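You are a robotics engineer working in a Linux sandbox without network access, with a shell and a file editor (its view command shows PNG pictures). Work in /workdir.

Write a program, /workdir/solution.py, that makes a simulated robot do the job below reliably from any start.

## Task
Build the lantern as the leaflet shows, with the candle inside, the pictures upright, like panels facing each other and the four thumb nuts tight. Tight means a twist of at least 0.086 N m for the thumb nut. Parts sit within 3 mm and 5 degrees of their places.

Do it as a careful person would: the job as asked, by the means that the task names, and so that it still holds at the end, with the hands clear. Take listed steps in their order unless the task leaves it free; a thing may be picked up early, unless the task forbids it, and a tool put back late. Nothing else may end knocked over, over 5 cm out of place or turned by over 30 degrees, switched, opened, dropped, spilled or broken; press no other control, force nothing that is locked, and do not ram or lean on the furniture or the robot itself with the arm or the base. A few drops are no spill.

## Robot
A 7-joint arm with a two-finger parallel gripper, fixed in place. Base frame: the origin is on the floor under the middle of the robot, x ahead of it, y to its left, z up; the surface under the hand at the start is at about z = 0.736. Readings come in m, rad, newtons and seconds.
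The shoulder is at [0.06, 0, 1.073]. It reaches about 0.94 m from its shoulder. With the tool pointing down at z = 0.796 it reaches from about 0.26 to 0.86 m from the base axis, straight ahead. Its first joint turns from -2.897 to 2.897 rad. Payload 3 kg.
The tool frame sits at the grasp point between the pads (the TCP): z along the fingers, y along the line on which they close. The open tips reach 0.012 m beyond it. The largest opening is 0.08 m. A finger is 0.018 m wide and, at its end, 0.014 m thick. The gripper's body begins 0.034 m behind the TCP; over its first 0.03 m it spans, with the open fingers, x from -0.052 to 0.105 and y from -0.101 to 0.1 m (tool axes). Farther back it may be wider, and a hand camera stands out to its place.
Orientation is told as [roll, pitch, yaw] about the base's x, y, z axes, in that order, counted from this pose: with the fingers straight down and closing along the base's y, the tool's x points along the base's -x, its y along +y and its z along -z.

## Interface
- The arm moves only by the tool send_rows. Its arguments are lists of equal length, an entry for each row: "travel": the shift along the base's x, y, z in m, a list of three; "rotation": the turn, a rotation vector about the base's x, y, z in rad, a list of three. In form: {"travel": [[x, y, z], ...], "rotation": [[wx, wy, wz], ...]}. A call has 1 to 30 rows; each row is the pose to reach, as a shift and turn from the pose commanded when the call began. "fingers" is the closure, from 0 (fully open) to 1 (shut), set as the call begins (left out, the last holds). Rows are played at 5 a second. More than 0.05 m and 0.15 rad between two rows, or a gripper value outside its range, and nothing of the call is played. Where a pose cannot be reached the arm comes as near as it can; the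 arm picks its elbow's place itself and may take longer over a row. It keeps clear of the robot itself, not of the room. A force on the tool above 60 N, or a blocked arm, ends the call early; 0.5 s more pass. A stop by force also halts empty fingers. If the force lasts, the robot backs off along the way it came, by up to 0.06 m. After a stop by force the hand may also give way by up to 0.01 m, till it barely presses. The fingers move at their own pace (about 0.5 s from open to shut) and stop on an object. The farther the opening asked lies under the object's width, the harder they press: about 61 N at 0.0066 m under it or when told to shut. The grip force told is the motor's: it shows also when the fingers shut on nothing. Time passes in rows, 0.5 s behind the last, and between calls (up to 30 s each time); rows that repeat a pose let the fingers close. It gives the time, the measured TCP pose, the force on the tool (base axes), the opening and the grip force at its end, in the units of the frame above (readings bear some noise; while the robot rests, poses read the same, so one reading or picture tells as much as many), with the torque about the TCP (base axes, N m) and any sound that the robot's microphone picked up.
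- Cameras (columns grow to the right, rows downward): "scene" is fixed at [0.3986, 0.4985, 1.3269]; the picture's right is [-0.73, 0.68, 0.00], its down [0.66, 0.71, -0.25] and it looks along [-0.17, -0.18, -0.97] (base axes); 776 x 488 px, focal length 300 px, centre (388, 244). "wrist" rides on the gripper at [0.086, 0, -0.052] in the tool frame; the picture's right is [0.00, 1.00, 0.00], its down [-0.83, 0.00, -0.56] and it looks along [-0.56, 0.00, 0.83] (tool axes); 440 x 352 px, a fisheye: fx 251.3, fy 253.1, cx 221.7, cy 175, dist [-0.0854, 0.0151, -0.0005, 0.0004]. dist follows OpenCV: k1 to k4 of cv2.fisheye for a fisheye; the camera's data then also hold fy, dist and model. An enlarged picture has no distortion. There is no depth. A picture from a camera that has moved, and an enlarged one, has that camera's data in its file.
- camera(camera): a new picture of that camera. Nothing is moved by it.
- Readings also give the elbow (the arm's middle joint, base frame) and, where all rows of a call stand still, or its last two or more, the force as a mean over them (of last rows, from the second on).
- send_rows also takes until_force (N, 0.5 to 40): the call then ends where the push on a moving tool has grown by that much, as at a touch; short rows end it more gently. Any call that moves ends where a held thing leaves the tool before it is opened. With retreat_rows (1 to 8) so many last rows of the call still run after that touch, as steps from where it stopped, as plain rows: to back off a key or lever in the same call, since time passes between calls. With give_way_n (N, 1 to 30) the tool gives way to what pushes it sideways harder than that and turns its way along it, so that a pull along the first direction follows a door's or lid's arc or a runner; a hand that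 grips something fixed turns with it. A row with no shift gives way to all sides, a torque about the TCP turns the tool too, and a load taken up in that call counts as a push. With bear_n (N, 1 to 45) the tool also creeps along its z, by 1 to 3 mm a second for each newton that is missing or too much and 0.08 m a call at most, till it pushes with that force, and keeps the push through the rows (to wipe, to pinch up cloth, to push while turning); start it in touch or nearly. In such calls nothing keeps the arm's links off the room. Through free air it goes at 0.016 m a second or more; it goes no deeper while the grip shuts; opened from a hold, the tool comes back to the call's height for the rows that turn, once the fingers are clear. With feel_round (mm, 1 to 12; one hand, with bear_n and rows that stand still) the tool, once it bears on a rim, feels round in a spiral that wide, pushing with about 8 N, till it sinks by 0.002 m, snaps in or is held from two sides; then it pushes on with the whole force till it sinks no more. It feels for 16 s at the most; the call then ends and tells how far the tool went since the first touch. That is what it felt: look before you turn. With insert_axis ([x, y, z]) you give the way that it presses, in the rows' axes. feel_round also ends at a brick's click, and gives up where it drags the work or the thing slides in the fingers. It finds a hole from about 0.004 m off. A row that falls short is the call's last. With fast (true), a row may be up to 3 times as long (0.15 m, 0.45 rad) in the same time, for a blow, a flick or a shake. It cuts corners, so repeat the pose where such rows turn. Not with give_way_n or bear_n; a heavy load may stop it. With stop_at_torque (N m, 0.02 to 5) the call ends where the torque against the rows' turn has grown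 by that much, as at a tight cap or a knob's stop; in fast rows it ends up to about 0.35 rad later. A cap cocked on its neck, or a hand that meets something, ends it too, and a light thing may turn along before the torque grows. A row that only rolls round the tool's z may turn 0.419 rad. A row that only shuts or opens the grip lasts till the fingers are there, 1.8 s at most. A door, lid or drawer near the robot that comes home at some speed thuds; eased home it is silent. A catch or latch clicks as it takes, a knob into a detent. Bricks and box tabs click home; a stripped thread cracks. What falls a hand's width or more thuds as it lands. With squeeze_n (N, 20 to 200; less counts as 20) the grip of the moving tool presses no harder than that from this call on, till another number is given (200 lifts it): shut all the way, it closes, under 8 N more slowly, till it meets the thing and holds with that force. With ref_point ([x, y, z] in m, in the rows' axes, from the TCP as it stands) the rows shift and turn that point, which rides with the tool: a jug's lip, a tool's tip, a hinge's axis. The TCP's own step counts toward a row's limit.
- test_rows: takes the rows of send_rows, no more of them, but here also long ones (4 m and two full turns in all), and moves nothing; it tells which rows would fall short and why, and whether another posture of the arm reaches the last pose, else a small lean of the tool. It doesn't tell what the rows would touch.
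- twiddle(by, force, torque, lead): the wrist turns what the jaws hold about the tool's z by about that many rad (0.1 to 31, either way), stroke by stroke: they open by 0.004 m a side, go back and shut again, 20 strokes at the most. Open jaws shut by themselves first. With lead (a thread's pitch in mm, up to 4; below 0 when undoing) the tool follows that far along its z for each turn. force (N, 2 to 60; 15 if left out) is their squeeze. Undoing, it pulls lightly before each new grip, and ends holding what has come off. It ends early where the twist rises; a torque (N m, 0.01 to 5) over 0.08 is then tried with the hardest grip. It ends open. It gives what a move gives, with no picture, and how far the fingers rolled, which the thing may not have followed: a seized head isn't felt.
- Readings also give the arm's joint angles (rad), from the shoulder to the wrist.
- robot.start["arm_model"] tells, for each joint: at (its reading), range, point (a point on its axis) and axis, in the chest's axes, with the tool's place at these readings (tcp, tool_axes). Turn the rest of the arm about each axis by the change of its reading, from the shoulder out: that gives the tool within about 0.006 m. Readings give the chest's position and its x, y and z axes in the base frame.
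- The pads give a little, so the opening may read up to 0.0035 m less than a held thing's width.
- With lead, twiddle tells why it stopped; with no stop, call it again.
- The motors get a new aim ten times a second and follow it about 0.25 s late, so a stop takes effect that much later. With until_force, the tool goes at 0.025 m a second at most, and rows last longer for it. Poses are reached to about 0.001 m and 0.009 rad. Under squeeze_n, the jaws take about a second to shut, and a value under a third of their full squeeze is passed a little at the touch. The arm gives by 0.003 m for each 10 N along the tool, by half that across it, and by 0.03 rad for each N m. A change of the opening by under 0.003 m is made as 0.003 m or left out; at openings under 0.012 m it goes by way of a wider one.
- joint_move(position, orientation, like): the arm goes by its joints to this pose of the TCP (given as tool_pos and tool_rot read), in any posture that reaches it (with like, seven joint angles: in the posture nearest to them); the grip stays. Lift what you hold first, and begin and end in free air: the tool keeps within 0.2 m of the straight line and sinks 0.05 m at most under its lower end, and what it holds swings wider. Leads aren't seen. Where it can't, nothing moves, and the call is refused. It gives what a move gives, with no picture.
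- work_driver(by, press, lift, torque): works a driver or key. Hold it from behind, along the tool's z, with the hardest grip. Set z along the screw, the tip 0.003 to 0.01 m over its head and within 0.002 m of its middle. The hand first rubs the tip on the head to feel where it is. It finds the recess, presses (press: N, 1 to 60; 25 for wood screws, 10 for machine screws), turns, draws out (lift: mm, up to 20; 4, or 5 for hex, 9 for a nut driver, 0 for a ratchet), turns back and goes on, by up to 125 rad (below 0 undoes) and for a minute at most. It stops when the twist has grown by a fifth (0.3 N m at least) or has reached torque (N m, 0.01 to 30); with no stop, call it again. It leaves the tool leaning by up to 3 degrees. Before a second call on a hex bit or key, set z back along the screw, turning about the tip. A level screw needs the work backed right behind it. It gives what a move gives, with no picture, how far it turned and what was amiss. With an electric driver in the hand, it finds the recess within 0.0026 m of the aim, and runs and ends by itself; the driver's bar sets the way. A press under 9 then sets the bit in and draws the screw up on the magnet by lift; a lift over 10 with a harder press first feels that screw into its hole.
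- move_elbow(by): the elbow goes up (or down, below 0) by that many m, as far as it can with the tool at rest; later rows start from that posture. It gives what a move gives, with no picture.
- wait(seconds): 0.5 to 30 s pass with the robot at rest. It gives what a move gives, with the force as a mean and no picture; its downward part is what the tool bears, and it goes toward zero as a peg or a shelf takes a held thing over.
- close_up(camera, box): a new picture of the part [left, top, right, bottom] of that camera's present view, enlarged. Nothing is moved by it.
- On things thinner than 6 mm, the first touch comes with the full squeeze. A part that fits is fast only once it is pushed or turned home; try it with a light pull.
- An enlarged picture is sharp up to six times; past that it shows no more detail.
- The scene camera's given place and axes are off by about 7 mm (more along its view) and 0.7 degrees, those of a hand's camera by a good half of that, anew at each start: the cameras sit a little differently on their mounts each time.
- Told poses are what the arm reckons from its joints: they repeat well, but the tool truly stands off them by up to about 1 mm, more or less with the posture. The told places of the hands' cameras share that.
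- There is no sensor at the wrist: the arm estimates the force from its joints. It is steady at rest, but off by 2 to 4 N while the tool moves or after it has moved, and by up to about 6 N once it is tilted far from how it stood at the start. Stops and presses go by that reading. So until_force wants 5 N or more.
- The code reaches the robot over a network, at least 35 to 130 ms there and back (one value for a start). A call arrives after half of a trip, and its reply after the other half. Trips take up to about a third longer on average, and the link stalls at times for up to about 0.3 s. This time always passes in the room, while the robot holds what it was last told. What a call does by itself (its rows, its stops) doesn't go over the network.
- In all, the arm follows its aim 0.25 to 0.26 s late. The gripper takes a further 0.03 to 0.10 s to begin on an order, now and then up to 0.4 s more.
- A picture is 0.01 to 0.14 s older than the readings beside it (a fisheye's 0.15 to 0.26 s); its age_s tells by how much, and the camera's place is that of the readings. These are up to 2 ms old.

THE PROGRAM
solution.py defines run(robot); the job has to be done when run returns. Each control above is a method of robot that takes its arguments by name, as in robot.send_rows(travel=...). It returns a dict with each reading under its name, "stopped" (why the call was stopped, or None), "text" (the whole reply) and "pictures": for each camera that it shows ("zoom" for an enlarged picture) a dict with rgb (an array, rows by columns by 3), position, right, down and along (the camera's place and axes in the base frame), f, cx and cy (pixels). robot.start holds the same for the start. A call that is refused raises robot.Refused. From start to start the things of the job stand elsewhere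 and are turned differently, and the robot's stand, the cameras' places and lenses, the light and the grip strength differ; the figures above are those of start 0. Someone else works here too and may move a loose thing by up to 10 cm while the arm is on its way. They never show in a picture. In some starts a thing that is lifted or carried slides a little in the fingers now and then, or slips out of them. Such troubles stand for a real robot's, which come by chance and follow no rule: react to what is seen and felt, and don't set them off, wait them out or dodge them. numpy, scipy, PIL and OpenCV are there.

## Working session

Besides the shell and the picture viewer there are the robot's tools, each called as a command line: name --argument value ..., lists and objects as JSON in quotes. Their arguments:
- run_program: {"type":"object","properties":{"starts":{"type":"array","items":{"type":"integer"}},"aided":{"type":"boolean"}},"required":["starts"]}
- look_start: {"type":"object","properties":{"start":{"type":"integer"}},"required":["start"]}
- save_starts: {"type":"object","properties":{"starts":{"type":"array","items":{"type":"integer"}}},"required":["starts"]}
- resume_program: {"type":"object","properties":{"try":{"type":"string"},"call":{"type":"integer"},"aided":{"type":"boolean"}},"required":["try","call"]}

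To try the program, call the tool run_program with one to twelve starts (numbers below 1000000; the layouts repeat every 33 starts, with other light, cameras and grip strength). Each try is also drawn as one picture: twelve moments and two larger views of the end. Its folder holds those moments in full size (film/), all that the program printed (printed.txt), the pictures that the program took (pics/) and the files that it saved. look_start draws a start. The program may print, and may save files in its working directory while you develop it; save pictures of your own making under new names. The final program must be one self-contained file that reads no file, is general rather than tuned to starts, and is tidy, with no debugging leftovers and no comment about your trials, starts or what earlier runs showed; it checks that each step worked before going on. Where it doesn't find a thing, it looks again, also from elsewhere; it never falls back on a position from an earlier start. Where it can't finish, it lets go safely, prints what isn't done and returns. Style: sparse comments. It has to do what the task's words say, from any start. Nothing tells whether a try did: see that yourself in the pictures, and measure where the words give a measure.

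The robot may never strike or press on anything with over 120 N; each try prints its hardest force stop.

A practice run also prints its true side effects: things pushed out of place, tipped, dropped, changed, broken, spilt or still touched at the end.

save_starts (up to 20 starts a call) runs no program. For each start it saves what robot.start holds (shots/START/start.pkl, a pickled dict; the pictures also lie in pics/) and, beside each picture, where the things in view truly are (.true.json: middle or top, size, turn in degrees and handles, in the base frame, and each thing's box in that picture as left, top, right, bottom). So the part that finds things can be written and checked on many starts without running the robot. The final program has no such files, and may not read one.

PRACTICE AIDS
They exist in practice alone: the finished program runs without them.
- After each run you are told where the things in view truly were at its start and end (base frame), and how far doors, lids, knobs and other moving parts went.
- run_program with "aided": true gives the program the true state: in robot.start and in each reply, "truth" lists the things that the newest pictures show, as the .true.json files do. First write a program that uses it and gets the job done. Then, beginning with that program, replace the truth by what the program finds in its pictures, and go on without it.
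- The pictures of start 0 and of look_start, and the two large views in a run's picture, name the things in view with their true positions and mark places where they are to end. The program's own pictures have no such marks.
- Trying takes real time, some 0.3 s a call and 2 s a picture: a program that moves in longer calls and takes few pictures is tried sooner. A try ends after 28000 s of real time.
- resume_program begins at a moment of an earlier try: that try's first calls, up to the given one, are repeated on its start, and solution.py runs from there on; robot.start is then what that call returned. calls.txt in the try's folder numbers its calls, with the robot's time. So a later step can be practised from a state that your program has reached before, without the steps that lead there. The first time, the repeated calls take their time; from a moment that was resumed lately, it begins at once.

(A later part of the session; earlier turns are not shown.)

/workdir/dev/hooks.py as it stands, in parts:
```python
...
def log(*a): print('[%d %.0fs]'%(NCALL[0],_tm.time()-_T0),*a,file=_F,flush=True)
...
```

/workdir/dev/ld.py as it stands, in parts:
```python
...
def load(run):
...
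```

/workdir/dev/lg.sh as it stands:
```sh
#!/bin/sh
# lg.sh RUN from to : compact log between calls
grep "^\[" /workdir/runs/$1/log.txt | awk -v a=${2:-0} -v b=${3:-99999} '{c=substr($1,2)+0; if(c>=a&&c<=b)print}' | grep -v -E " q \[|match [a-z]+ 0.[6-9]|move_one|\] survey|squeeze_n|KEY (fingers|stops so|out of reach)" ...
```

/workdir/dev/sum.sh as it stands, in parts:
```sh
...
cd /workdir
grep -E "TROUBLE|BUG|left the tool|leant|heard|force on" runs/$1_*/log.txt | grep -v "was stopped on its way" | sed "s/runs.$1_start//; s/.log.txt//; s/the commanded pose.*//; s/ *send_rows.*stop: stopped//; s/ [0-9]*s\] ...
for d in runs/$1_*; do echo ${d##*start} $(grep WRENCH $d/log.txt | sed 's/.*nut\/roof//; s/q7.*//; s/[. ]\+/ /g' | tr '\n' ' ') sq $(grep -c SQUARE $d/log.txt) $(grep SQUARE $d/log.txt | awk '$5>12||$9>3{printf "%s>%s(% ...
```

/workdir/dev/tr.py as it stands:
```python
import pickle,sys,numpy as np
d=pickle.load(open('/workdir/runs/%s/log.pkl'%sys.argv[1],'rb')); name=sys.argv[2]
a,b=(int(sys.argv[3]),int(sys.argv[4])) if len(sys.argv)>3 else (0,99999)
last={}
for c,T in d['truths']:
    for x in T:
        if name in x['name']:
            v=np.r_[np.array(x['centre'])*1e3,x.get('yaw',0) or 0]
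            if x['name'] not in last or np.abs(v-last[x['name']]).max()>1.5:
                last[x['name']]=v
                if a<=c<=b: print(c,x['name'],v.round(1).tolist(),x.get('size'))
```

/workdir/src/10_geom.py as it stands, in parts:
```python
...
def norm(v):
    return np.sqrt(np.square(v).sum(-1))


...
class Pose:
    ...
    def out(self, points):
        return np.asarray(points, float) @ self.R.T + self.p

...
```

run_program --starts '[1222,1224,1225,1229,1232,1236,1238,1242,1247,1250,1252]' --aided true

```text
start 1222: the program ran to its end; ended at 2140 s after 1068 calls; force stops 0; side effects: lantern nut on the floor; picture: runs/056_start1222/film.png
truly, at the start (base frame, m): lantern base middle [0.693, 0.226, 0.828], turned -50.0 degrees; battery candle middle [0.849, 0.251, 0.78], turned -99.0 degrees; lantern roof middle [0.487, 0.256, 0.769], turned -44.0 degrees; grooved post middle [0.508, 0.408, 0.817], turned -45.0 degrees; red lantern panel middle [0.579, 0.334, 0.815], turned -45.0 degrees; grooved post middle [0.54, 0.44, 0.817], turned -45.0 degrees; cream lantern panel middle [0.611, 0.365, 0.815], turned -45.0 degrees; grooved post middle [0.572, 0.471, 0.817], turned -45.0 degrees; red lantern panel middle [0.643, 0.397, 0.815], turned -45.0 degrees; grooved post middle [0.604, 0.503, 0.817], turned -45.0 degrees; cream lantern panel middle [0.675, 0.428, 0.815], turned -45.0 degrees; thumb nut middle [0.454, 0.371, 0.756], turned 118.0 degrees; thumb nut middle [0.79, 0.14, 0.756], turned 76.0 degrees; thumb nut middle [0.767, 0.088, 0.756], turned -133.0 degrees; thumb nut middle [0.557, 0.1, 0.756], turned 105.0 degrees
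truly, at the end (base frame, m): lantern base middle [0.693, 0.23, 0.828], turned -51.0 degrees; lantern roof middle [0.694, 0.23, 0.914], turned -51.0 degrees; grooved post middle [0.701, 0.303, 0.829], turned 38.0 degrees; cream lantern panel middle [0.661, 0.271, 0.831], turned 39.0 degrees; grooved post middle [0.686, 0.157, 0.829], turned 38.0 degrees; red lantern panel middle [0.655, 0.197, 0.831], turned -51.0 degrees; grooved post middle [0.62, 0.237, 0.829], turned 131.0 degrees; thumb nut middle [0.767, 0.223, 0.912], turned -153.0 degrees; thumb nut middle [0.736, -0.026, 0.756], turned -57.0 degrees; thumb nut middle [0.557, 0.1, 0.756], turned 105.0 degrees
Not done: nuts (a nut was not found).

start 1224: the program ran to its end; ended at 2524 s after 1342 calls; force stops 0; side effects: none; picture: runs/056_start1224/film.png
truly, at the start (base frame, m): lantern base middle [0.518, 0.504, 0.812], turned 103.0 degrees; battery candle middle [0.531, 0.689, 0.764], turned 156.0 degrees; lantern roof middle [0.285, 0.474, 0.753], turned -26.0 degrees; grooved post middle [0.221, 0.624, 0.801], turned -16.0 degrees; red lantern panel middle [0.32, 0.594, 0.799], turned -16.0 degrees; grooved post middle [0.233, 0.667, 0.801], turned -16.0 degrees; cream lantern panel middle [0.332, 0.637, 0.799], turned -16.0 degrees; grooved post middle [0.246, 0.71, 0.801], turned -16.0 degrees; red lantern panel middle [0.344, 0.681, 0.799], turned -16.0 degrees; grooved post middle [0.258, 0.754, 0.801], turned -16.0 degrees; cream lantern panel middle [0.357, 0.724, 0.799], turned -16.0 degrees; thumb nut middle [0.549, 0.635, 0.74], turned -26.0 degrees; thumb nut middle [0.187, 0.565, 0.74], turned 121.0 degrees; thumb nut middle [0.402, 0.383, 0.74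], turned -81.0 degrees; thumb nut middle [0.461, 0.377, 0.74], turned 99.0 degrees; clay teapot middle [0.083, 0.483, 0.754], turned -12.0 degrees
truly, at the end (base frame, m): lantern base middle [0.397, 0.441, 0.812], turned 103.0 degrees; lantern roof middle [0.397, 0.441, 0.898], turned -77.0 degrees; grooved post middle [0.436, 0.503, 0.813], turned 13.0 degrees; red lantern panel middle [0.448, 0.453, 0.815], turned 102.0 degrees; thumb nut middle [0.465, 0.433, 0.893], turned 122.0 degrees; thumb nut middle [0.459, 0.402, 0.896], turned -58.0 degrees; thumb nut middle [0.334, 0.48, 0.896], turned 26.0 degrees; thumb nut middle [0.436, 0.503, 0.896], turned 42.0 degrees; parts rack middle [0.305, 0.67, 0.747], turned -15.0 degrees; tea towel middle [0.806, 0.473, 0.75], its own corners [[0.824, 0.561, 0.733], [0.903, 0.505, 0.732], [0.871, 0.518, 0.765], [0.727, 0.419, 0.732]], 25% lying open
Not done: nuts (the hand met something at the nut).

start 1225: the program ran to its end; ended at 2847 s after 1403 calls; force stops 0; side effects: lantern nut on the floor; lantern nut on the floor; picture: runs/056_start1225/film.png
truly, at the start (base frame, m): lantern base middle [0.428, -0.64, 0.825], turned 104.0 degrees; battery candle middle [0.252, -0.683, 0.777], turned 133.0 degrees; lantern roof middle [0.297, -0.417, 0.767], turned -93.0 degrees; grooved post middle [0.433, -0.365, 0.815], turned -98.0 degrees; red lantern panel middle [0.417, -0.466, 0.812], turned -98.0 degrees; grooved post middle [0.478, -0.371, 0.815], turned -98.0 degrees; cream lantern panel middle [0.462, -0.473, 0.812], turned -98.0 degrees; grooved post middle [0.523, -0.377, 0.815], turned -98.0 degrees; red lantern panel middle [0.506, -0.479, 0.812], turned -98.0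 degrees; grooved post middle [0.567, -0.384, 0.815], turned -98.0 degrees; cream lantern panel middle [0.551, -0.486, 0.812], turned -98.0 degrees; thumb nut middle [0.307, -0.663, 0.753], turned -102.0 degrees; thumb nut middle [0.242, -0.568, 0.753], turned 132.0 degrees; thumb nut middle [0.196, -0.691, 0.753], turned -175.0 degrees; thumb nut middle [0.295, -0.591, 0.753], turned 99.0 degrees; clay teapot middle [0.292, -0.234, 0.767], turned -96.0 degrees
truly, at the end (base frame, m): lantern base middle [0.288, -0.405, 0.825], turned 131.0 degrees; lantern roof middle [0.288, -0.406, 0.912], turned -139.0 degrees; grooved post middle [0.283, -0.479, 0.827], turned 131.0 degrees; red lantern panel middle [0.327, -0.373, 0.828], turned -49.0 degrees; grooved post middle [0.361, -0.411, 0.827], turned 133.0 degrees; cream lantern panel middle [0.254, -0.367, 0.828], turned -139.0 degrees; grooved post middle [0.214, -0.4, 0.827], turned 130.0 degrees; red lantern panel middle [0.248, -0.44, 0.828], turned -49.0 degrees; grooved post middle [0.293, -0.332, 0.827], turned 40.0 degrees; cream lantern panel middle [0.322, -0.446, 0.828], turned 41.0 degrees; thumb nut middle [0.283, -0.479, 0.909], turned 146.0 degrees; thumb nut middle [0.361, -0.41, 0.909], turned 88.0 degrees; parts rack middle [0.49, -0.441, 0.761], turned -99.0 degrees; tea towel middle [0.358, -0.955, 0.764], its own corners [[0.447, -0.962, 0.747], [0.4, -1.047, 0.745], [0.41, -1.014, 0.779], [0.296, -0.881, 0.746]], 25% lying open
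Not done: nuts (a nut was not found).

start 1229: the program ran to its end; ended at 3491 s after 1601 calls; force stops 0; side effects: none; picture: runs/056_start1229/film.png
truly, at the start (base frame, m): lantern base middle [0.568, 0.453, 0.812], turned 141.0 degrees; battery candle middle [0.627, 0.305, 0.764], turned -117.0 degrees; lantern roof middle [0.31, 0.414, 0.754], turned 153.0 degrees; grooved post middle [0.323, 0.581, 0.802], turned -32.0 degrees; red lantern panel middle [0.409, 0.524, 0.799], turned -32.0 degrees; grooved post middle [0.347, 0.619, 0.802], turned -32.0 degrees; cream lantern panel middle [0.433, 0.562, 0.799], turned -32.0 degrees; grooved post middle [0.371, 0.657, 0.802], turned -32.0 degrees; red lantern panel middle [0.457, 0.601, 0.799], turned -32.0 degrees; grooved post middle [0.395, 0.695, 0.802], turned -32.0 degrees; cream lantern panel middle [0.481, 0.639, 0.799], turned -32.0 degrees; thumb nut middle [0.676, 0.541, 0.74], turned -94.0 degrees; thumb nut middle [0.458, 0.331, 0.74], turned 74.0 degrees; thumb nut middle [0.542, 0.249, 0.74], turned 48.0 degrees; thumb nut middle [0.485, 0.27, 0.74], turned -145.0 degrees; clay teapot middle [0.149, 0.493, 0.754], turned -31.0 degrees
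truly, at the end (base frame, m): lantern base middle [0.588, 0.415, 0.812], turned 171.0 degrees; lantern roof middle [0.588, 0.415, 0.899], turned 171.0 degrees; grooved post middle [0.647, 0.458, 0.814], turned 82.0 degrees; red lantern panel middle [0.596, 0.466, 0.815], turned 172.0 degrees; grooved post middle [0.632, 0.356, 0.814], turned 80.0 degrees; grooved post middle [0.545, 0.474, 0.814], turned 81.0 degrees; red lantern panel middle [0.581, 0.363, 0.815], turned -9.0 degrees; grooved post middle [0.529, 0.371, 0.814], turned 171.0 degrees; cream lantern panel middle [0.536, 0.422, 0.815], turned -99.0 degrees; thumb nut middle [0.647, 0.458, 0.896], turned 34.0 degrees; thumb nut middle [0.632, 0.356, 0.896], turned 16.0 degrees; thumb nut middle [0.529, 0.371, 0.896], turned -25.0 degrees; thumb nut middle [0.544, 0.474, 0.896], turned 144.0 degrees; parts rack middle [0.416, 0.602, 0.748], turned -32.0 degrees; leaflet middle [0.679, 0.716, 0.864], turned -28.0 degrees; tea towel middle [0.831, 0.249, 0.751], its own corners [[0.876, 0.327, 0.734], [0.932, 0.249, 0.732], [0.907, 0.271, 0.766], [0.739, 0.224, 0.733]], 25% lying open
The lantern is built and its four nuts are tight.

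start 1232: the program ran to its end; ended at 2086 s after 1101 calls; force stops 0; side effects: none; picture: runs/056_start1232/film.png
truly, at the start (base frame, m): lantern base middle [0.63, 0.539, 0.815], turned 25.0 degrees; battery candle middle [0.608, 0.373, 0.767], turned -126.0 degrees; lantern roof middle [0.412, 0.405, 0.756], turned -5.0 degrees; grooved post middle [0.345, 0.55, 0.804], turned -12.0 degrees; red lantern panel middle [0.445, 0.527, 0.802], turned -12.0 degrees; grooved post middle [0.354, 0.594, 0.804], turned -12.0 degrees; cream lantern panel middle [0.455, 0.571, 0.802], turned -12.0 degrees; grooved post middle [0.364, 0.638, 0.804], turned -12.0 degrees; red lantern panel middle [0.464, 0.615, 0.802], turned -12.0 degrees; grooved post middle [0.373, 0.682, 0.804], turned -12.0 degrees; cream lantern panel middle [0.474, 0.659, 0.802], turned -12.0 degrees; thumb nut middle [0.535, 0.388, 0.743], turned 177.0 degrees; thumb nut middle [0.712, 0.36, 0.743], turned -153.0 degrees; thumb nut middle [0.517, 0.325, 0.743], turned 44.0 degrees; thumb nut middle [0.716, 0.283, 0.743], turned -38.0 degrees; tasting cup middle [0.131, 0.408, 0.752], turned -9.0 degrees
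truly, at the end (base frame, m): lantern base middle [0.618, 0.422, 0.815], turned 34.0 degrees; lantern roof middle [0.618, 0.423, 0.901], turned 34.0 degrees; grooved post middle [0.632, 0.493, 0.816], turned 34.0 degrees; cream lantern panel middle [0.59, 0.465, 0.818], turned -147.0 degrees; grooved post middle [0.545, 0.436, 0.816], turned 35.0 degrees; grooved post middle [0.604, 0.35, 0.816], turned 35.0 degrees; thumb nut middle [0.632, 0.494, 0.899], turned -131.0 degrees; thumb nut middle [0.546, 0.436, 0.899], turned 22.0 degrees; thumb nut middle [0.69, 0.408, 0.899], turned -44.0 degrees; thumb nut middle [0.892, 0.312, 0.743], turned -155.0 degrees; parts rack middle [0.425, 0.602, 0.75], turned -13.0 degrees; small pitcher middle [0.263, 0.484, 0.761], turned -9.0 degrees; tea strainer middle [0.279, 0.567, 0.748], turned -9.0 degrees; leaflet middle [0.559, 0.815, 0.866], turned -8.0 degrees; clay teapot middle [0.22, 0.405, 0.757], turned -9.0 degrees; tea caddy middle [0.2, 0.579, 0.762], turned -9.0 degrees
Not done: nuts (there is no way to take a nut).

start 1236: the program ran to its end; ended at 2463 s after 1214 calls; force stops 0; side effects: none; picture: runs/056_start1236/film.png
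truly, at the start (base frame, m): lantern base middle [0.718, 0.406, 0.83], turned -25.0 degrees; battery candle middle [0.636, 0.197, 0.782], turned -105.0 degrees; lantern roof middle [0.4, 0.272, 0.771], turned -8.0 degrees; grooved post middle [0.435, 0.417, 0.819], turned -15.0 degrees; red lantern panel middle [0.534, 0.388, 0.817], turned -15.0 degrees; grooved post middle [0.447, 0.46, 0.819], turned -15.0 degrees; cream lantern panel middle [0.546, 0.431, 0.817], turned -15.0 degrees; grooved post middle [0.459, 0.503, 0.819], turned -15.0 degrees; red lantern panel middle [0.558, 0.475, 0.817], turned -15.0 degrees; grooved post middle [0.471, 0.547, 0.819], turned -15.0 degrees; cream lantern panel middle [0.57, 0.518, 0.817], turned -15.0 degrees; thumb nut middle [0.649, 0.294, 0.758], turned 13.0 degrees; thumb nut middle [0.582, 0.241, 0.758], turned 73.0 degrees; thumb nut middle [0.528, 0.332, 0.758], turned -91.0 degrees; thumb nut middle [0.507, 0.227, 0.758], turned 65.0 degrees; small pitcher middle [0.289, 0.372, 0.776], turned -13.0 degrees
truly, at the end (base frame, m): lantern base middle [0.651, 0.3, 0.83], turned -119.0 degrees; lantern roof middle [0.651, 0.3, 0.916], turned -119.0 degrees; red lantern panel middle [0.605, 0.327, 0.833], turned -119.0 degrees; grooved post middle [0.58, 0.28, 0.831], turned -31.0 degrees; grooved post middle [0.631, 0.371, 0.831], turned -29.0 degrees; thumb nut middle [0.631, 0.371, 0.914], turned -18.0 degrees; thumb nut middle [0.58, 0.28, 0.914], turned 144.0 degrees; thumb nut middle [0.721, 0.32, 0.914], turned 96.0 degrees; thumb nut middle [0.671, 0.229, 0.914], turned -57.0 degrees; parts rack middle [0.507, 0.496, 0.765], turned -10.0 degrees; leaflet middle [0.65, 0.676, 0.881], turned -13.0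 degrees
The lantern is built and its four nuts are tight.

start 1238: the program ran to its end; ended at 3777 s after 1652 calls; force stops 0; side effects: lantern nut on the floor; picture: runs/056_start1238/film.png
truly, at the start (base frame, m): lantern base middle [0.674, 0.397, 0.812], turned 154.0 degrees; battery candle middle [0.61, 0.557, 0.764], turned -135.0 degrees; lantern roof middle [0.431, 0.331, 0.754], turned -6.0 degrees; grooved post middle [0.373, 0.467, 0.802], turned -11.0 degrees; red lantern panel middle [0.474, 0.445, 0.799], turned -11.0 degrees; grooved post middle [0.382, 0.511, 0.802], turned -11.0 degrees; cream lantern panel middle [0.483, 0.489, 0.799], turned -11.0 degrees; grooved post middle [0.391, 0.555, 0.802], turned -11.0 degrees; red lantern panel middle [0.491, 0.534, 0.799], turned -11.0 degrees; grooved post middle [0.399, 0.599, 0.802], turned -11.0 degrees; cream lantern panel middle [0.5, 0.578, 0.799], turned -11.0 degrees; thumb nut middle [0.635, 0.266, 0.74], turned -144.0 degrees; thumb nut middle [0.666, 0.562, 0.74], turned 102.0 degrees; thumb nut middle [0.729, 0.264, 0.74], turned -93.0 degrees; thumb nut middle [0.568, 0.44, 0.74], turned 74.0 degrees; clay teapot middle [0.235, 0.355, 0.754], turned -13.0 degrees
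truly, at the end (base frame, m): lantern base middle [0.386, 0.333, 0.812], turned 116.0 degrees; lantern roof middle [0.386, 0.333, 0.899], turned -64.0 degrees; grooved post middle [0.41, 0.402, 0.814], turned 25.0 degrees; thumb nut middle [0.317, 0.357, 0.896], turned -118.0 degrees; thumb nut middle [0.41, 0.403, 0.896], turned -118.0 degrees; thumb nut middle [0.456, 0.309, 0.896], turned -138.0 degrees; small pitcher middle [0.284, 0.431, 0.759], turned -13.0 degrees; clay teapot middle [0.235, 0.355, 0.754], turned -13.0 degrees; tea strainer middle [0.306, 0.514, 0.745], turned -13.0 degrees; parts rack middle [0.453, 0.52, 0.748], turned -11.0 degrees; clay lid middle [0.209, 0.448, 0.744], turned -13.0 degrees; tea caddy middle [0.228, 0.531, 0.759], turned -13.0 degrees; tasting cup middle [0.146, 0.365, 0.75], turned -13.0 degrees; caddy lid middle [0.25, 0.603, 0.739], turned -13.0 degrees; tasting cup middle [0.074, 0.382, 0.75], turned -13.0 degrees
Not done: nuts (a nut was not found).

start 1242: the program ran to its end; ended at 2212 s after 1058 calls; force stops 0; side effects: none; picture: runs/056_start1242/film.png
truly, at the start (base frame, m): lantern base middle [0.574, -0.431, 0.812], turned -86.0 degrees; battery candle middle [0.438, -0.598, 0.764], turned 24.0 degrees; lantern roof middle [0.389, -0.272, 0.754], turned -80.0 degrees; grooved post middle [0.508, -0.187, 0.802], turned -78.0 degrees; red lantern panel middle [0.529, -0.288, 0.799], turned -78.0 degrees; grooved post middle [0.552, -0.177, 0.802], turned -78.0 degrees; cream lantern panel middle [0.573, -0.278, 0.799], turned -78.0 degrees; grooved post middle [0.596, -0.167, 0.802], turned -78.0 degrees; red lantern panel middle [0.617, -0.268, 0.799], turned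 -78.0 degrees; grooved post middle [0.64, -0.158, 0.802], turned -78.0 degrees; cream lantern panel middle [0.661, -0.259, 0.799], turned -78.0 degrees; thumb nut middle [0.319, -0.181, 0.74], turned 17.0 degrees; thumb nut middle [0.531, -0.583, 0.74], turned 166.0 degrees; thumb nut middle [0.588, -0.575, 0.74], turned 77.0 degrees; thumb nut middle [0.69, -0.543, 0.74], turned -79.0 degrees; tea caddy middle [0.504, -0.024, 0.759], turned -80.0 degrees
truly, at the end (base frame, m): lantern base middle [0.399, -0.45, 0.812], turned -108.0 degrees; lantern roof middle [0.4, -0.449, 0.899], turned -107.0 degrees; grooved post middle [0.334, -0.484, 0.814], turned -17.0 degrees; cream lantern panel middle [0.416, -0.4, 0.815], turned -18.0 degrees; grooved post middle [0.464, -0.416, 0.814], turned -18.0 degrees; red lantern panel middle [0.35, -0.435, 0.815], turned -108.0 degrees; grooved post middle [0.366, -0.384, 0.814], turned -18.0 degrees; thumb nut middle [0.334, -0.484, 0.896], turned -127.0 degrees; thumb nut middle [0.465, -0.416, 0.896], turned -50.0 degrees; thumb nut middle [0.365, -0.384, 0.896], turned -99.0 degrees; thumb nut middle [0.433, -0.515, 0.896], turned -129.0 degrees; small pitcher middle [0.434, -0.114, 0.759], turned -80.0 degrees; parts rack middle [0.589, -0.239, 0.748], turned -78.0 degrees; clay teapot middle [0.345, -0.098, 0.754], turned -80.0 degrees; tea strainer middle [0.518, -0.102, 0.745], turned -80.0 degrees
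The lantern is built and its four nuts are tight.

start 1247: the program ran to its end; ended at 3138 s after 1393 calls; force stops 0; side effects: lantern nut on the floor; lantern nut on the floor; picture: runs/056_start1247/film.png
truly, at the start (base frame, m): lantern base middle [0.599, 0.592, 0.811], turned -146.0 degrees; battery candle middle [0.44, 0.694, 0.763], turned 68.0 degrees; lantern roof middle [0.307, 0.46, 0.753], turned 105.0 degrees; grooved post middle [0.22, 0.576, 0.801], turned 12.0 degrees; red lantern panel middle [0.321, 0.595, 0.798], turned 12.0 degrees; grooved post middle [0.211, 0.62, 0.801], turned 12.0 degrees; cream lantern panel middle [0.312, 0.639, 0.798], turned 12.0 degrees; grooved post middle [0.202, 0.664, 0.801], turned 12.0 degrees; red lantern panel middle [0.303, 0.683, 0.798], turned 12.0 degrees; grooved post middle [0.193, 0.708, 0.801], turned 12.0 degrees; cream lantern panel middle [0.294, 0.727, 0.798], turned 12.0 degrees; thumb nut middle [0.463, 0.624, 0.739], turned 7.0 degrees; thumb nut middle [0.474, 0.38, 0.739], turned 111.0 degrees; thumb nut middle [0.428, 0.413, 0.739], turned 15.0 degrees; thumb nut middle [0.47, 0.518, 0.739], turned -57.0 degrees; small pitcher middle [0.148, 0.47, 0.758], turned 11.0 degrees
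truly, at the end (base frame, m): lantern base middle [0.533, 0.503, 0.811], turned -146.0 degrees; lantern roof middle [0.534, 0.503, 0.898], turned 124.0 degrees; grooved post middle [0.547, 0.575, 0.813], turned 32.0 degrees; red lantern panel middle [0.49, 0.474, 0.814], turned 124.0 degrees; cream lantern panel middle [0.505, 0.546, 0.814], turned -146.0 degrees; grooved post middle [0.461, 0.517, 0.813], turned 34.0 degrees; grooved post middle [0.52, 0.431, 0.813], turned 33.0 degrees; thumb nut middle [0.547, 0.575, 0.895], turned 144.0 degrees; small pitcher middle [0.148, 0.47, 0.758], turned 11.0 degrees; tea strainer middle [0.135, 0.554, 0.744], turned 11.0 degrees; tea caddy middle [0.056, 0.539, 0.758], turned 11.0 degrees; clay teapot middle [0.133, 0.38, 0.753], turned 11.0 degrees; clay lid middle [0.072, 0.456, 0.743], turned 11.0 degrees; caddy lid middle [0.047, 0.614, 0.738], turned 11.0 degrees; parts rack middle [0.272, 0.656, 0.747], turned 11.0 degrees; tasting cup middle [0.047, 0.354, 0.749], turned 11.0 degrees
Not done: nuts (a nut was not found).

start 1250: the program ran to its end; ended at 2788 s after 1679 calls; force stops 0; side effects: none; picture: runs/056_start1250/film.png
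truly, at the start (base frame, m): lantern base middle [0.623, 0.511, 0.825], turned -2.0 degrees; battery candle middle [0.751, 0.444, 0.777], turned 12.0 degrees; lantern roof middle [0.41, 0.413, 0.767], turned -16.0 degrees; grooved post middle [0.372, 0.554, 0.815], turned -5.0 degrees; red lantern panel middle [0.475, 0.543, 0.812], turned -5.0 degrees; grooved post middle [0.376, 0.599, 0.815], turned -5.0 degrees; cream lantern panel middle [0.479, 0.588, 0.812], turned -5.0 degrees; grooved post middle [0.38, 0.644, 0.815], turned -5.0 degrees; red lantern panel middle [0.483, 0.633, 0.812], turned -5.0 degrees; grooved post middle [0.384, 0.688, 0.815], turned -5.0 degrees; cream lantern panel middle [0.487, 0.677, 0.812], turned -5.0 degrees; thumb nut middle [0.522, 0.304, 0.753], turned -60.0 degrees; thumb nut middle [0.643, 0.37, 0.753], turned 39.0 degrees; thumb nut middle [0.561, 0.347, 0.753], turned 2.0 degrees; thumb nut middle [0.564, 0.41, 0.753], turned 64.0 degrees; tasting cup middle [0.084, 0.391, 0.763], turned -3.0 degrees
truly, at the end (base frame, m): lantern base middle [0.621, 0.41, 0.825], turned 20.0 degrees; lantern roof middle [0.621, 0.41, 0.912], turned 20.0 degrees; grooved post middle [0.653, 0.476, 0.827], turned 109.0 degrees; red lantern panel middle [0.604, 0.459, 0.828], turned -161.0 degrees; cream lantern panel middle [0.573, 0.393, 0.828], turned 109.0 degrees; grooved post middle [0.555, 0.442, 0.827], turned 112.0 degrees; grooved post middle [0.589, 0.343, 0.827], turned 108.0 degrees; thumb nut middle [0.522, 0.304, 0.753], turned -60.0 degrees; thumb nut middle [0.397, 0.449, 0.754], turned -23.0 degrees; thumb nut middle [0.445, 0.396, 0.756], turned 125.0 degrees; thumb nut middle [0.661, 0.467, 0.907], turned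 171.0 degrees; small pitcher middle [0.283, 0.475, 0.772], turned -3.0 degrees; clay teapot middle [0.247, 0.392, 0.767], turned -3.0 degrees; tea strainer middle [0.291, 0.559, 0.758], turned -3.0 degrees; parts rack middle [0.446, 0.615, 0.761], turned -5.0 degrees; clay lid middle [0.206, 0.479, 0.757], turned -3.0 degrees
Not done: nuts (there is no way to take a nut).

start 1252: the program ran to its end; ended at 2182 s after 1155 calls; force stops 0; side effects: lantern nut on the floor; picture: runs/056_start1252/film.png
truly, at the start (base frame, m): lantern base middle [0.514, 0.653, 0.828], turned -6.0 degrees; battery candle middle [0.508, 0.432, 0.78], turned 151.0 degrees; lantern roof middle [0.302, 0.425, 0.77], turned -7.0 degrees; grooved post middle [0.232, 0.553, 0.818], turned 0.0 degrees; red lantern panel middle [0.335, 0.551, 0.815], turned 0.0 degrees; grooved post middle [0.232, 0.598, 0.818], turned 0.0 degrees; cream lantern panel middle [0.335, 0.596, 0.815], turned 0.0 degrees; grooved post middle [0.232, 0.643, 0.818], turned 0.0 degrees; red lantern panel middle [0.335, 0.641, 0.815], turned 0.0 degrees; grooved post middle [0.232, 0.688, 0.818], turned 0.0 degrees; cream lantern panel middle [0.335, 0.686, 0.815], turned 0.0 degrees; thumb nut middle [0.435, 0.517, 0.756], turned 142.0 degrees; thumb nut middle [0.611, 0.525, 0.756], turned 67.0 degrees; thumb nut middle [0.528, 0.534, 0.756], turned 61.0 degrees; thumb nut middle [0.628, 0.483, 0.756], turned 159.0 degrees; clay teapot middle [0.134, 0.396, 0.77], turned 2.0 degrees
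truly, at the end (base frame, m): lantern base middle [0.485, 0.541, 0.828], turned -6.0 degrees; lantern roof middle [0.486, 0.54, 0.915], turned -7.0 degrees; cream lantern panel middle [0.435, 0.547, 0.831], turned 84.0 degrees; grooved post middle [0.531, 0.483, 0.83], turned 81.0 degrees; red lantern panel middle [0.479, 0.489, 0.831], turned -6.0 degrees; grooved post middle [0.428, 0.495, 0.83], turned 83.0 degrees; thumb nut middle [0.68, 0.385, 0.756], turned 60.0 degrees; thumb nut middle [0.316, 0.442, 0.756], turned 77.0 degrees; thumb nut middle [0.628, 0.483, 0.756], turned 159.0 degrees; small pitcher middle [0.162, 0.482, 0.775], turned 2.0 degrees; clay teapot middle [0.134, 0.396, 0.77], turned 2.0 degrees; parts rack middle [0.3, 0.62, 0.764], turned 0.0 degrees; tea strainer middle [0.162, 0.567, 0.761], turned 2.0 degrees; clay lid middle [0.085, 0.479, 0.76], turned 2.0 degrees; tea caddy middle [0.082, 0.564, 0.775], turned 2.0 degrees; tasting cup middle [0.046, 0.383, 0.766], turned 2.0 degrees
Not done: nuts (a nut was not found).
```

```bash
cd /workdir; for s in 1222 1224 1225 1232 1238 1247 1250 1252; do echo "== $s"; grep -E "INJECT|TROUBLE|BUG|left the tool|leant|heard|force on" runs/056_start$s/log.txt | grep -v "was stopped on its way" | sed 's/the commanded pose.*//; s/ *send_rows.*stop: stopped//; s/ [0-9]*s\]/]/; s/TROUBLE//; s/  */ /g' | cut -c1-70 | head -16 | tr '\n' ';'; echo; done
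```

```text
== 1222
[538] INJECT nut 16 36 [674.7, 102.4, 974.4];[539] KEY heard thud;[540] KEY heard thud, thud, thud;[707] find a nut was not found;[878] find a nut was not found;[1065] find a nut was not found;
== 1224
[234] in row 16: the held thing left the tool; ;[234] KEY heard thud;[637] INJECT nut 12 20 [255.7, 500.6, 810.6];[778] INJECT nut 32 48 [333.8, 435.7, 840.0];[779] KEY heard thud;[895] take the nut is not where it was;[985] INJECT nut 9 23 [601.4, 510.3, 849.7];[986] KEY heard thud;[1099] in row 8: the held thing left the tool; ;[1141] take the hand met something at the nut;[1179] take the hand met something at the nut;[1219] take the hand met something at the nut;[1257] take the hand met something at the nut;[1298] take the hand met something at the nut;[1339] take the hand met something at the nut;
== 1225
[508] INJECT nut 16 30 [285.6, -645.0, 970.4];[509] KEY heard thud;[703] INJECT nut 9 32 [217.4, -742.8, 974.8];[704] KEY heard thud, thud, thud, thud;[705] KEY heard thud, thud, thud, thud;[963] KEY heard thud, thud, thud;[986] take the nut is not where it was;[1127] find a nut was not found;[1260] find a nut was not found;[1400] find a nut was not found;
== 1232
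[575] INJECT nut 10 34 [531.1, 331.7, 930.5];[576] KEY heard thud, thud;[620] in row 6: the held thing left the tool; ;[736] INJECT nut 12 30 [694.0, 314.9, 960.5];[737] KEY heard thud;[872] screw_on there is no way to take a nut;[900] screw_on there is no way to take a nut;[928] screw_on there is no way to take a nut;[956] screw_on there is no way to take a nut;[984] screw_on there is no way to take a nut;[1013] screw_on there is no way to take a nut;[1041] screw_on there is no way to take a nut;[1069] screw_on there is no way to take a nut;[1098] screw_on there is no way to take a nut;
== 1238
[531] INJECT nut 5 32 [773.2, 196.8, 921.0];[532] KEY heard thud;[766] INJECT nut 26 44 [486.1, 386.8, 881.8];[767] KEY heard thud;[902] take the nut is not where it was;[987] screw_on there is no way to take a nut;[1016] screw_on there is no way to take a nut;[1056] INJECT nut 29 59 [363.2, 319.8, 953.4];[1057] KEY heard thud;[1058] KEY heard thud, thud;[1278] find a nut was not found;[1467] find a nut was not found;[1649] find a nut was not found;
== 1247
[46] take the nut is not where it was;[158] pull_base the base is not where it was;[497] in row 5: the held thing left the tool; ;[581] INJECT nut 11 38 [413.1, 510.9, 930.5];[582] KEY heard thud;[706] INJECT nut 20 39 [450.3, 492.4, 928.1];[707] KEY heard thud;[708] KEY heard thud, thud, thud, thud;[934] find a nut was not found;[1158] find a nut was not found;[1390] find a nut was not found;
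== 1250
[568] INJECT nut 21 31 [632.3, 433.9, 975.0];[713] screw_on there is no way to take a nut;[854] screw_on there is no way to take a nut;[994] screw_on there is no way to take a nut;[1148] screw_on there is no way to take a nut;[1251] in row 5: the held thing left the tool; ;[1408] screw_on there is no way to take a nut;[1543] screw_on there is no way to take a nut;[1676] screw_on there is no way to take a nut;
== 1252
[522] INJECT nut 13 37 [431.1, 435.0, 945.6];[523] KEY heard thud, thud, thud;[524] KEY heard thud;[631] take the nut is not where it was;[672] take the nut is not where it was;[739] take the nut is not where it was;[780] take the nut is not where it was;[847] take the nut is not where it was;[901] take the hand met something at the nut;[980] sense_grip the nut slipped;[985] sense_grip the nut slipped;[1152] find a nut was not found;
```

```bash
cd /workdir && cat > dev/tn.py <<'E'
"""tn.py RUN name a b: new true poses of like things"""
import pickle,sys,numpy as np
d=pickle.load(open('/workdir/runs/%s/log.pkl'%sys.argv[1],'rb')); name=sys.argv[2]; a,b=int(sys.argv[3]),int(sys.argv[4]); tol=float(sys.argv[5]) if len(sys.argv)>5 else 4
seen=[]; out=[]
for c,T in d['truths']:
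    for x in T:
        if name in x['name']:
            v=np.array(x['centre'])*1e3
            if not any(np.abs(v-s).max()<tol for s in seen):
                seen.append(v)
                if a<=c<=b: out.append('%d:%s'%(c,','.join('%.0f'%k for k in v)))
print(' '.join(out))
E
python3 dev/tn.py 056_start1252 nut 515 1160; dev/lg.sh 056_start1252 520 990 | grep -v -E "match|sight|ALIGN|SQUARE|joint_move|nut None|look_again|recover|bring_base|screw_on$|GRIP" | cut -c1-110 | head -90
```

```text
520:432,413,786 522:433,437,938 523:452,161,250 524:444,203,19 975:624,406,756 977:549,587,937 982:548,590,957 983:317,443,966 984:317,442,781 986:316,443,771 987:317,442,760 991:316,442,756
[521] fit#100 sense_grip NUT 0.78 [-0.1 -0.6 0.1] [0 0 -0]
[521] fit#102 sense_grip NUT 0.83 [0 0 0] [0 0 0]
[521] set_down
[522] INJECT nut 13 37 [431.1 435.0 945.6]
[523] KEY heard thud thud thud
[524] KEY heard thud
[525] TROUBLE set_down the arm was stopped on its way
[554] find
[561] inspect nut [439.3 593.7 910.5] 0.22 err 271.7
[594] inspect nut [631.0 476.6 768.2] 0.34 err 10.7
[627] inspect nut [621.3 418.7 760.2] 0.54 err 14.4
[627] plan nut tilt 0.00/0.00 clear 0.002/0.008
[627] take nut
[631] fit#115 take NUT 0.26 [-0.5 -6.6 0] [0 0 0]
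[631] TROUBLE take the nut is not where it was
[659] find
[666] inspect nut [621.6 417.5 757.1] 0.50 err 14.7
[666] plan nut tilt 0.10/0.10 clear 0.000/0.022
[666] take nut
[672] fit#117 take NUT 0.20 [-1.9 -6.2 0] [0 0 0]
[672] TROUBLE take the nut is not where it was
[700] find
[733] inspect nut [622.1 418.6 760.2] 0.50 err 14.3
[733] plan nut tilt 0.00/0.00 clear 0.002/0.008
[733] take nut
[739] fit#119 take NUT 0.21 [-1.2 -5.0 0] [0 0 0]
[739] TROUBLE take the nut is not where it was
[767] find
[774] inspect nut [622.0 417.5 758.2] 0.54 err 14.2
[774] plan nut tilt 0.10/0.10 clear 0.000/0.022
[774] take nut
[780] fit#121 take NUT 0.29 [-3.0 -5.2 0] [0 0 0]
[780] TROUBLE take the nut is not where it was
[808] find
[841] inspect nut [622.2 418.4 760.2] 0.51 err 14.6
[841] plan nut tilt 0.00/0.00 clear 0.000/0.008
[841] take nut
[847] fit#123 take NUT 0.37 [0.2 -5.8 0] [0 0 0]
[847] TROUBLE take the nut is not where it was
[875] find
[882] inspect nut [634.2 483.8 768.2] 0.35 err 11.0
[889] inspect nut [622.5 417.5 756.1] 0.49 err 13.8
[889] plan nut tilt 0.10/0.10 clear 0.000/0.034
[889] take nut
[893] fit#126 take NUT 0.38 [0.6 -0.5 0] [0 0 0]
[901] LOWER short 3.8 at 3.8 [0.1 1.5 1.2]
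[901] TROUBLE take the hand met something at the nut
[929] find
[962] inspect nut [622.4 418.5 760.2] 0.49 err 13.7
[962] plan nut tilt 0.00/0.00 clear 0.000/0.008
[962] take nut
[968] fit#128 take NUT 0.39 [1.5 -6.8 0] [0 0 0]
[974] LOWER short 1.3 at 1.6 [2.3 -0.7 2.1]
[980] fit#129 sense_grip NUT 0.32 [-1.6 0.4 -1.7] [0 0 0]
[980] fit#131 sense_grip NUT 0.35 [0 0 0.2] [0 0 -0]
[980] TROUBLE sense_grip the nut slipped
[982] put_away
[982] plan nut tilt 0.00/0.00 clear 0.000/0.022
[982] set_down
[985] fit#133 sense_grip NUT 0.42 [-0.2 -1.9 2.1] [-103.4 -545.2 16.8]
[985] fit#134 sense_grip NUT 0.30 [0 0.2 -0.2] [0 0 0]
[990] LOWER short 1.0 at 0.4 [1.3 1.3 -0.4]
```

```bash
cd /workdir && python3 dev/tn.py 056_start1224 nut 1080 1345 2; dev/lg.sh 056_start1224 1085 1225 | grep -v -E "match|sight|ALIGN|SQUARE|joint_move|nut None|look_again|recover|bring_base|screw_on$|GRIP" | cut -c1-110 | head -40; python3 dev/tn.py 056_start1250 nut 560 1700 2;  dev/lg.sh 056_start1250 568 860 | grep -v -E "match|sight|ALIGN|SQUARE|joint_move|look_again|recover|bring_base|screw_on$|GRIP|sense_grip|LOWER|fit#" | cut -c1-110 | uniq | head -50
```

```text
1080:449,453,935 1081:449,453,915 1082:449,453,905 1083:449,453,896 1099:465,433,893
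[1086] LOWER short 1.9 at 1.7 [1.4 -1.5 2.1]
[1088] plan nut tilt 0.00/0.00 clear 0.002/0.008
[1088] take nut
[1092] fit#201 take NUT 0.77 [-0.5 0.1 0] [0 0 0]
[1096] LOWER short 0.6 at 0.6 [0.4 -0.2 -1.6]
[1099] send_rows {} stop: stopped in row 8: the held thing left the tool; the commanded pose is now the measur
[1099] TROUBLE screw_on the arm was stopped on its way
[1109] move_elbow {'by': 0.2} stop:  F [0.1 -0.9 -0.3] w 0.0101 
[1119] move_elbow {'by': 0.2} stop:  F [-0.7 0.9 -1.2] w 0.0101 
[1131] find
[1131] plan nut tilt 1.27/1.00 clear 0.000/0.002
[1131] take nut
[1135] fit#202 take NUT 0.71 [1.0 -0.5 0] [0 0 -3.3]
[1141] LOWER short 19.0 at 19.8 [4.9 -4.2 2.9]
[1141] TROUBLE take the hand met something at the nut
[1169] plan nut tilt 0.89/1.38 clear 0.000/0.004
[1169] take nut
[1173] fit#203 take NUT 0.68 [0.7 -0.6 0] [0 0 -34.2]
[1179] LOWER short 18.4 at 19.3 [5.1 -3.9 1.9]
[1179] TROUBLE take the hand met something at the nut
[1207] plan nut tilt 0.89/1.38 clear 0.000/0.004
[1207] take nut
[1211] fit#204 take NUT 0.72 [0.9 -0.2 0] [0 0 -15.1]
[1219] LOWER short 17.8 at 18.2 [2.7 -2.0 0.9]
[1219] TROUBLE take the hand met something at the nut
566:751,326,783 568:637,429,969 569:661,467,907 611:517,383,783 613:601,458,941 614:604,461,942 615:604,461,932 617:604,461,922 618:604,461,910 632:604,461,939 634:405,406,939 635:405,406,777 637:405,406,768 638:405,406,756 652:405,407,786 654:415,406,792 655:415,406,778 657:415,406,768 658:415,406,757 677:415,406,786 679:405,406,791 709:415,405,766 759:404,405,766 824:406,405,786 937:404,405,787 966:405,406,793 988:415,405,776 1094:405,404,776 1134:416,404,756 1136:416,404,787 1189:385,406,792 1192:385,405,777 1194:385,405,767 1195:385,405,756 1209:385,405,786 1211:395,405,793 1212:395,405,777 1214:395,405,767 1215:395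,406,756 1231:395,406,786 1251:398,442,754 1252:397,445,754 1253:397,449,754 1301:698,318,783 1303:604,460,971 1304:604,460,930 1306:604,460,920 1323:454,395,940 1326:454,395,776 1328:455,395,766 1329:455,395,757 1345:455,395,786 1347:445,375,791 1350:445,375,776 1352:445,375,766 1353:445,375,756 1369:445,375,787 1371:445,395,792 1374:444,396,776 1376:444,396,766 1377:445,396,756 1397:444,396,787 1401:443,396,792
[568] INJECT nut 21 31 [632.3 433.9 975.0]
[571] TROUBLE set_down the arm was stopped on its way
[600] find
[600] plan nut None
[600] plan nut tilt 0.38/1.19 clear 0.008/0.002
[600] take nut
[612] set_down
[621] plan nut None
[621] plan nut tilt 0.00/0.00 clear 0.002/0.034
[621] take nut
[633] set_down
[641] plan nut None
[641] plan nut tilt 0.00/0.00 clear 0.022/0.034
[641] take nut
[653] set_down
[661] plan nut None
[661] plan nut tilt 0.00/0.00 clear 0.022/0.034
[661] take nut
[678] set_down
[691] plan nut None
[691] plan nut tilt 0.00/0.00 clear 0.034/0.034
[691] take nut
[705] set_down
[713] TROUBLE screw_on there is no way to take a nut
[741] plan nut None
[741] plan nut tilt 0.00/0.00 clear 0.014/0.034
[741] take nut
[753] set_down
[765] plan nut None
[765] plan nut tilt 0.00/0.00 clear 0.034/0.034
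[765] take nut
[779] set_down
[787] plan nut None
[787] plan nut tilt 0.00/0.00 clear 0.014/0.034
[787] take nut
[801] set_down
[811] plan nut None
[811] plan nut tilt 0.00/0.00 clear 0.014/0.034
[811] take nut
[825] set_down
[835] plan nut None
[835] plan nut tilt 0.00/0.00 clear 0.034/0.034
[835] take nut
[846] set_down
[854] TROUBLE screw_on there is no way to take a nut
```

```bash
cd /workdir && F='match|sight|ALIGN|SQUARE|joint_move|look_again|recover|bring_base|screw_on$|GRIP|sense_grip|LOWER|fit#|nut None|twiddle|GAP|move_elbow'; python3 dev/tn.py 056_start1225 nut 700 1000 6; dev/lg.sh 056_start1225 700 990 | grep -v -E "$F" | cut -c1-90 | uniq | tr '\n' ';'; echo; echo;  python3 dev/tn.py 056_start1247 nut 0 1400 12; dev/lg.sh 056_start1247 140 190 | grep -v -E "match|sight|ALIGN|SQUARE|joint_move"| cut -c1-110 | tail -22;  python3 dev/tr.py 056_start1247 base | head -12
```

```text
701:212,-753,783 703:220,-745,967 704:-728,-500,65 705:-1775,-321,20 706:-1781,-301,13 931:313,-650,909 931:391,-582,909 931:250,-526,753 946:283,-598,909 946:361,-529,909 946:220,-479,753 963:283,-538,909 963:361,-470,909 963:296,-738,35 964:346,-674,13 979:283,-479,909 979:361,-410,909
[702] set_down;[703] INJECT nut 9 32 [217.4 -742.8 974.8];[704] KEY heard thud thud thud thud;[705] KEY heard thud thud thud thud;[706] TROUBLE set_down the arm was stopped on its way;[735] find;[742] inspect nut [321.3 -546.3 764.2] 0.43 err 17.6;[776] inspect nut [376.2 -134.4 753.0] 0.43 err 425.7;[809] inspect nut [315.5 -545.4 764.2] 0.39 err 11.9;[816] inspect nut [474.0 -107.1 753.0] 0.26 err 465.1;[823] inspect nut [474.1 -107.2 753.0] 0.27 err 471.1;[857] inspect nut [315.1 -546.0 764.2] 0.43 err 11.3;[864] inspect nut [475.6 -111.6 756.2] 0.28 err 465.8;[871] inspect nut [505.5 -147.0 753.5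] 0.23 err 452.2;[904] inspect nut [314.4 -546.8 764.2] 0.46 err 10.5;[911] inspect nut [385.6 -135.4 753.0] 0.27 err 427.0;[918] inspect nut [324.8 -546.6 761.5] 0.46 err 12.7;[918] make_room;[918] pull_base;[918] plan lantern tilt 0.00/0.00 clear 0.034/0.034;[918] take lantern;[929] drag;[934] pull_base;[934] plan lantern tilt 0.00/0.00 clear 0.034/0.034;[934] take lantern;[944] drag;[949] pull_base;[949] plan lantern tilt 0.00/0.00 clear 0.034/0.034;[949] take lantern;[961] drag;[963] KEY heard thud thud thud;[966] pull_base;[966] plan lantern tilt 0.00/0.00 clear 0.034/0.034;[966] take lantern;[977] drag;[982] pull_base;[982] plan nut tilt 0.57/0.57 clear 0.000/0.034;[982] take nut;[986] TROUBLE take the nut is not where it was;

1:463,624,739 1:474,380,739 1:428,413,739 1:470,518,739 45:410,440,739 86:429,415,770 88:409,486,774 89:406,501,774 92:405,502,759 95:406,503,739 113:464,627,770 115:646,450,916 118:646,451,762 120:646,453,749 581:417,512,923 582:344,507,739 624:333,510,769 626:565,458,956 630:565,458,915 632:565,458,896 646:548,574,948 647:549,574,918 666:549,575,901 704:410,440,769 706:455,491,923 707:567,264,71 707:488,331,617 708:551,902,0 708:-198,489,0 709:-214,371,-1
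[142] fit#17 measure_base BASE 0.88 [-0.1 0 0.1] [-1.0 -0.4 75.9]
[142] pull_base
[142] plan base tilt 0.00/0.00 clear 0.034/0.034
[142] take base
[147] fit#18 take BASE 0.92 [0.3 0 0] [0 0 0.1]
[151] LOWER short 0.1 at -0.4 [-1.5 0.6 0.4]
[153] drag
[158] fit#20 measure_base BASE 0.40 [-0.1 1.2 0] [0 -0.2 -108.7]
[158] TROUBLE pull_base the base is not where it was
[158] recover
[160] look_again
[187] find
[187] bring_base
[187] bring_base
[187] install
[187] plan candle tilt 0.00/0.00 clear 0.034/0.014
[187] take candle
1 lantern base [599.0, 592.0, 811.0, -146.0] [0.14, 0.14, 0.162]
139 lantern base [563.0, 548.0, 811.0, -151.0] [0.14, 0.14, 0.162]
155 lantern base [535.0, 502.0, 811.0, -146.0] [0.14, 0.14, 0.162]
672 lantern base [535.0, 504.0, 811.0, -146.0] [0.14, 0.14, 0.162]
673 lantern base [535.0, 502.0, 811.0, -146.0] [0.14, 0.14, 0.162]
688 lantern base [533.0, 503.0, 811.0, -146.0] [0.14, 0.14, 0.162]
```

```bash
cd /workdir && cat > dev/trail.py <<'E'
import pickle,glob,re,sys
import numpy as np
R=[]
for f in sorted(sum([glob.glob('/workdir/runs/%s_*/log.pkl'%r) for r in sys.argv[1:]],[])):
    d=pickle.load(open(f,'rb')); T=d['texts']
    def val(t,k): return np.array(eval(re.search(k+r': (\[.*?\]|[\d.]+)',t).group(1)))
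    B=[(c,x) for c,L in d['truths'] for x in L if 'base' in x['name']]
    for i,(c,t) in enumerate(T[:-3]):
        if .005<val(t,'grip_width')<.0065 and val(t,'finger_force')>10 and val(T[i-1][1],'finger_force')<5:
            p=val(t,'tool_pos'); q=val(T[i+2][1],'tool_pos'); b=[x for k,x in B if k<=c][-1]; e=[x for k,x in B if k<=c+7][-1]
            o=(p-b['centre'])[:2]; s=(q-p)[:2]; o/=np.linalg.norm(o); a=np.radians((e['yaw']-b['yaw']+180)%360-180)
            r=(p-b['centre'])[:2]; r=np.array([[np.cos(a),-np.sin(a)],[np.sin(a),np.cos(a)]])@r
            R.append((o[0]*s[1]-o[1]*s[0],a,val(t,'finger_force'),'stopped' in T[i+2][1],np.linalg.norm(np.array(e['centre'][:2])+r-q[:2]),int(f.split('start')[1][:4])))
R=np.array(R,float); k=R[:,0]@R[:,1]/(R[:,0]@R[:,0]); print(len(R),'stops',R[:,3].sum(),'trail',1/k,'handle err max',np.sort(R[:,4])[-5:].round(4))
for tr in (1/k,.2,.15,.12): print(tr,np.sort(np.abs(R[:,1]-R[:,0]/tr))[-8:].round(2))
np.set_printoptions(suppress=True,precision=3); print(R[np.argsort(-np.abs(R[:,1]-R[:,0]/.2))[:6]])
E
timeout 500 python3 dev/trail.py 055 056; grep -h -A3 "\] drag" runs/05[56]*/log.txt | grep "measure_base" | awk '{print $6}' | sort | head -12 | tr '\n' ' '; cd dev; timeout 100 python3 sf.py 056_start1247 17 s20 20; sed -n '/^def fit/,/^def best_of/p' ../src/25_fit.py
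```

```text
87 stops 0.0 trail 0.20972116497719306 handle err max [0.0014 0.0014 0.0014 0.0015 0.0018]
0.20972116497719306 [0.08 0.09 0.1  0.1  0.12 0.13 0.17 0.18]
0.2 [0.08 0.09 0.09 0.11 0.11 0.15 0.19 0.19]
0.15 [0.13 0.13 0.13 0.15 0.18 0.24 0.28 0.29]
0.12 [0.2  0.2  0.23 0.24 0.26 0.34 0.38 0.39]
[[   0.059    0.105   63.9      0.       0.001 1247.   ]
 [  -0.058   -0.105   48.       0.       0.    1236.   ]
 [  -0.057   -0.14    46.7      0.       0.001 1238.   ]
 [   0.034    0.279   26.2      0.       0.002 1252.   ]
 [  -0.046   -0.122   47.6      0.       0.001 1236.   ]
 [   0.02     0.192   24.3      0.       0.    1232.   ]]
0.37 0.39 0.40 0.43 0.44 0.64 0.64 0.64 0.64 0.64 0.65 0.68 def fit(shape, pose, views, free, others=(), pivot=(0, 0, 0), step=None, tries=4):
    """The pose within the given freedoms that best explains the edges seen, and the share it explains."""
    pivot, free = np.array(pivot, float), np.c_[free[:, :3] @ pose.R, free[:, 3:] @ pose.R]
    step = step or min(0.0015, shape.spacing / 2)

    def moved(start, amounts):
        twist = amounts @ free
        return start @ Pose().turned(twist[3:], pivot).shifted(twist[:3])

    def traces_at(at):
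        return [t for t in (Trace(shape, at, view, others) for view in views) if len(t.points) and len(t.view.edges[1])]

    def refine(amounts):
        at = moved(pose, amounts)
        traces = traces_at(at)
        if sum(len(t.points) for t in traces) < 8:
            return at, 0.0
        for tolerance in step * np.array([1.2, 1.2, 0.8, 0.5, 0.3, 0.2, 0.2]):
            matrix, vector, hits = np.eye(len(free)) * STIFFNESS, -STIFFNESS * amounts, []
            for t in traces:
                t.place(at, free, pivot)
                across, distance = t.misses()
                weight = np.maximum(0, 1 - (distance / (1.3 + tolerance * t.scale)) ** 2) ** 2
                slope = np.sum(t.flow * t.normals, 2)
                matrix += (slope * weight) @ slope.T
                vector += (slope * weight) @ across
                hits.extend(weight)
            change = np.linalg.solve(matrix, vector)
            at, amounts = moved(at, change), amounts + change
        return at, sum(hits) / max(len(hits), 24)

    traces = traces_at(pose)
    if not traces:
        return pose, 0.0
    lever = np.vstack([t.points for t in traces]) - pivot
    spans = np.array([np.percentile(norm(f[:3] + np.cross(f[3:], lever)), 80) for f in free])
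    while np.prod(2 * np.rint(spans / step) + 1) > 30000:
        step *= 1.15
    steps = grid(*[np.linspace(-1, 1, 2 * n + 1) * (n > 0) for n in np.rint(spans / step).astype(int)])
    votes = np.zeros(len(steps))
    for t in traces:
        t.place(pose, free, pivot)
        votes += np.concatenate([t.votes(steps[i:i + 2000], step) for i in range(0, len(steps), 2000)])
    results = []
    while len(results) < tries and votes.max() >= 0:
        best = steps[votes.argmax()]
        results.append(refine(best))
        votes[norm((steps - best) * spans) < 1.9 * step] = -1
    return best_of(results)
```

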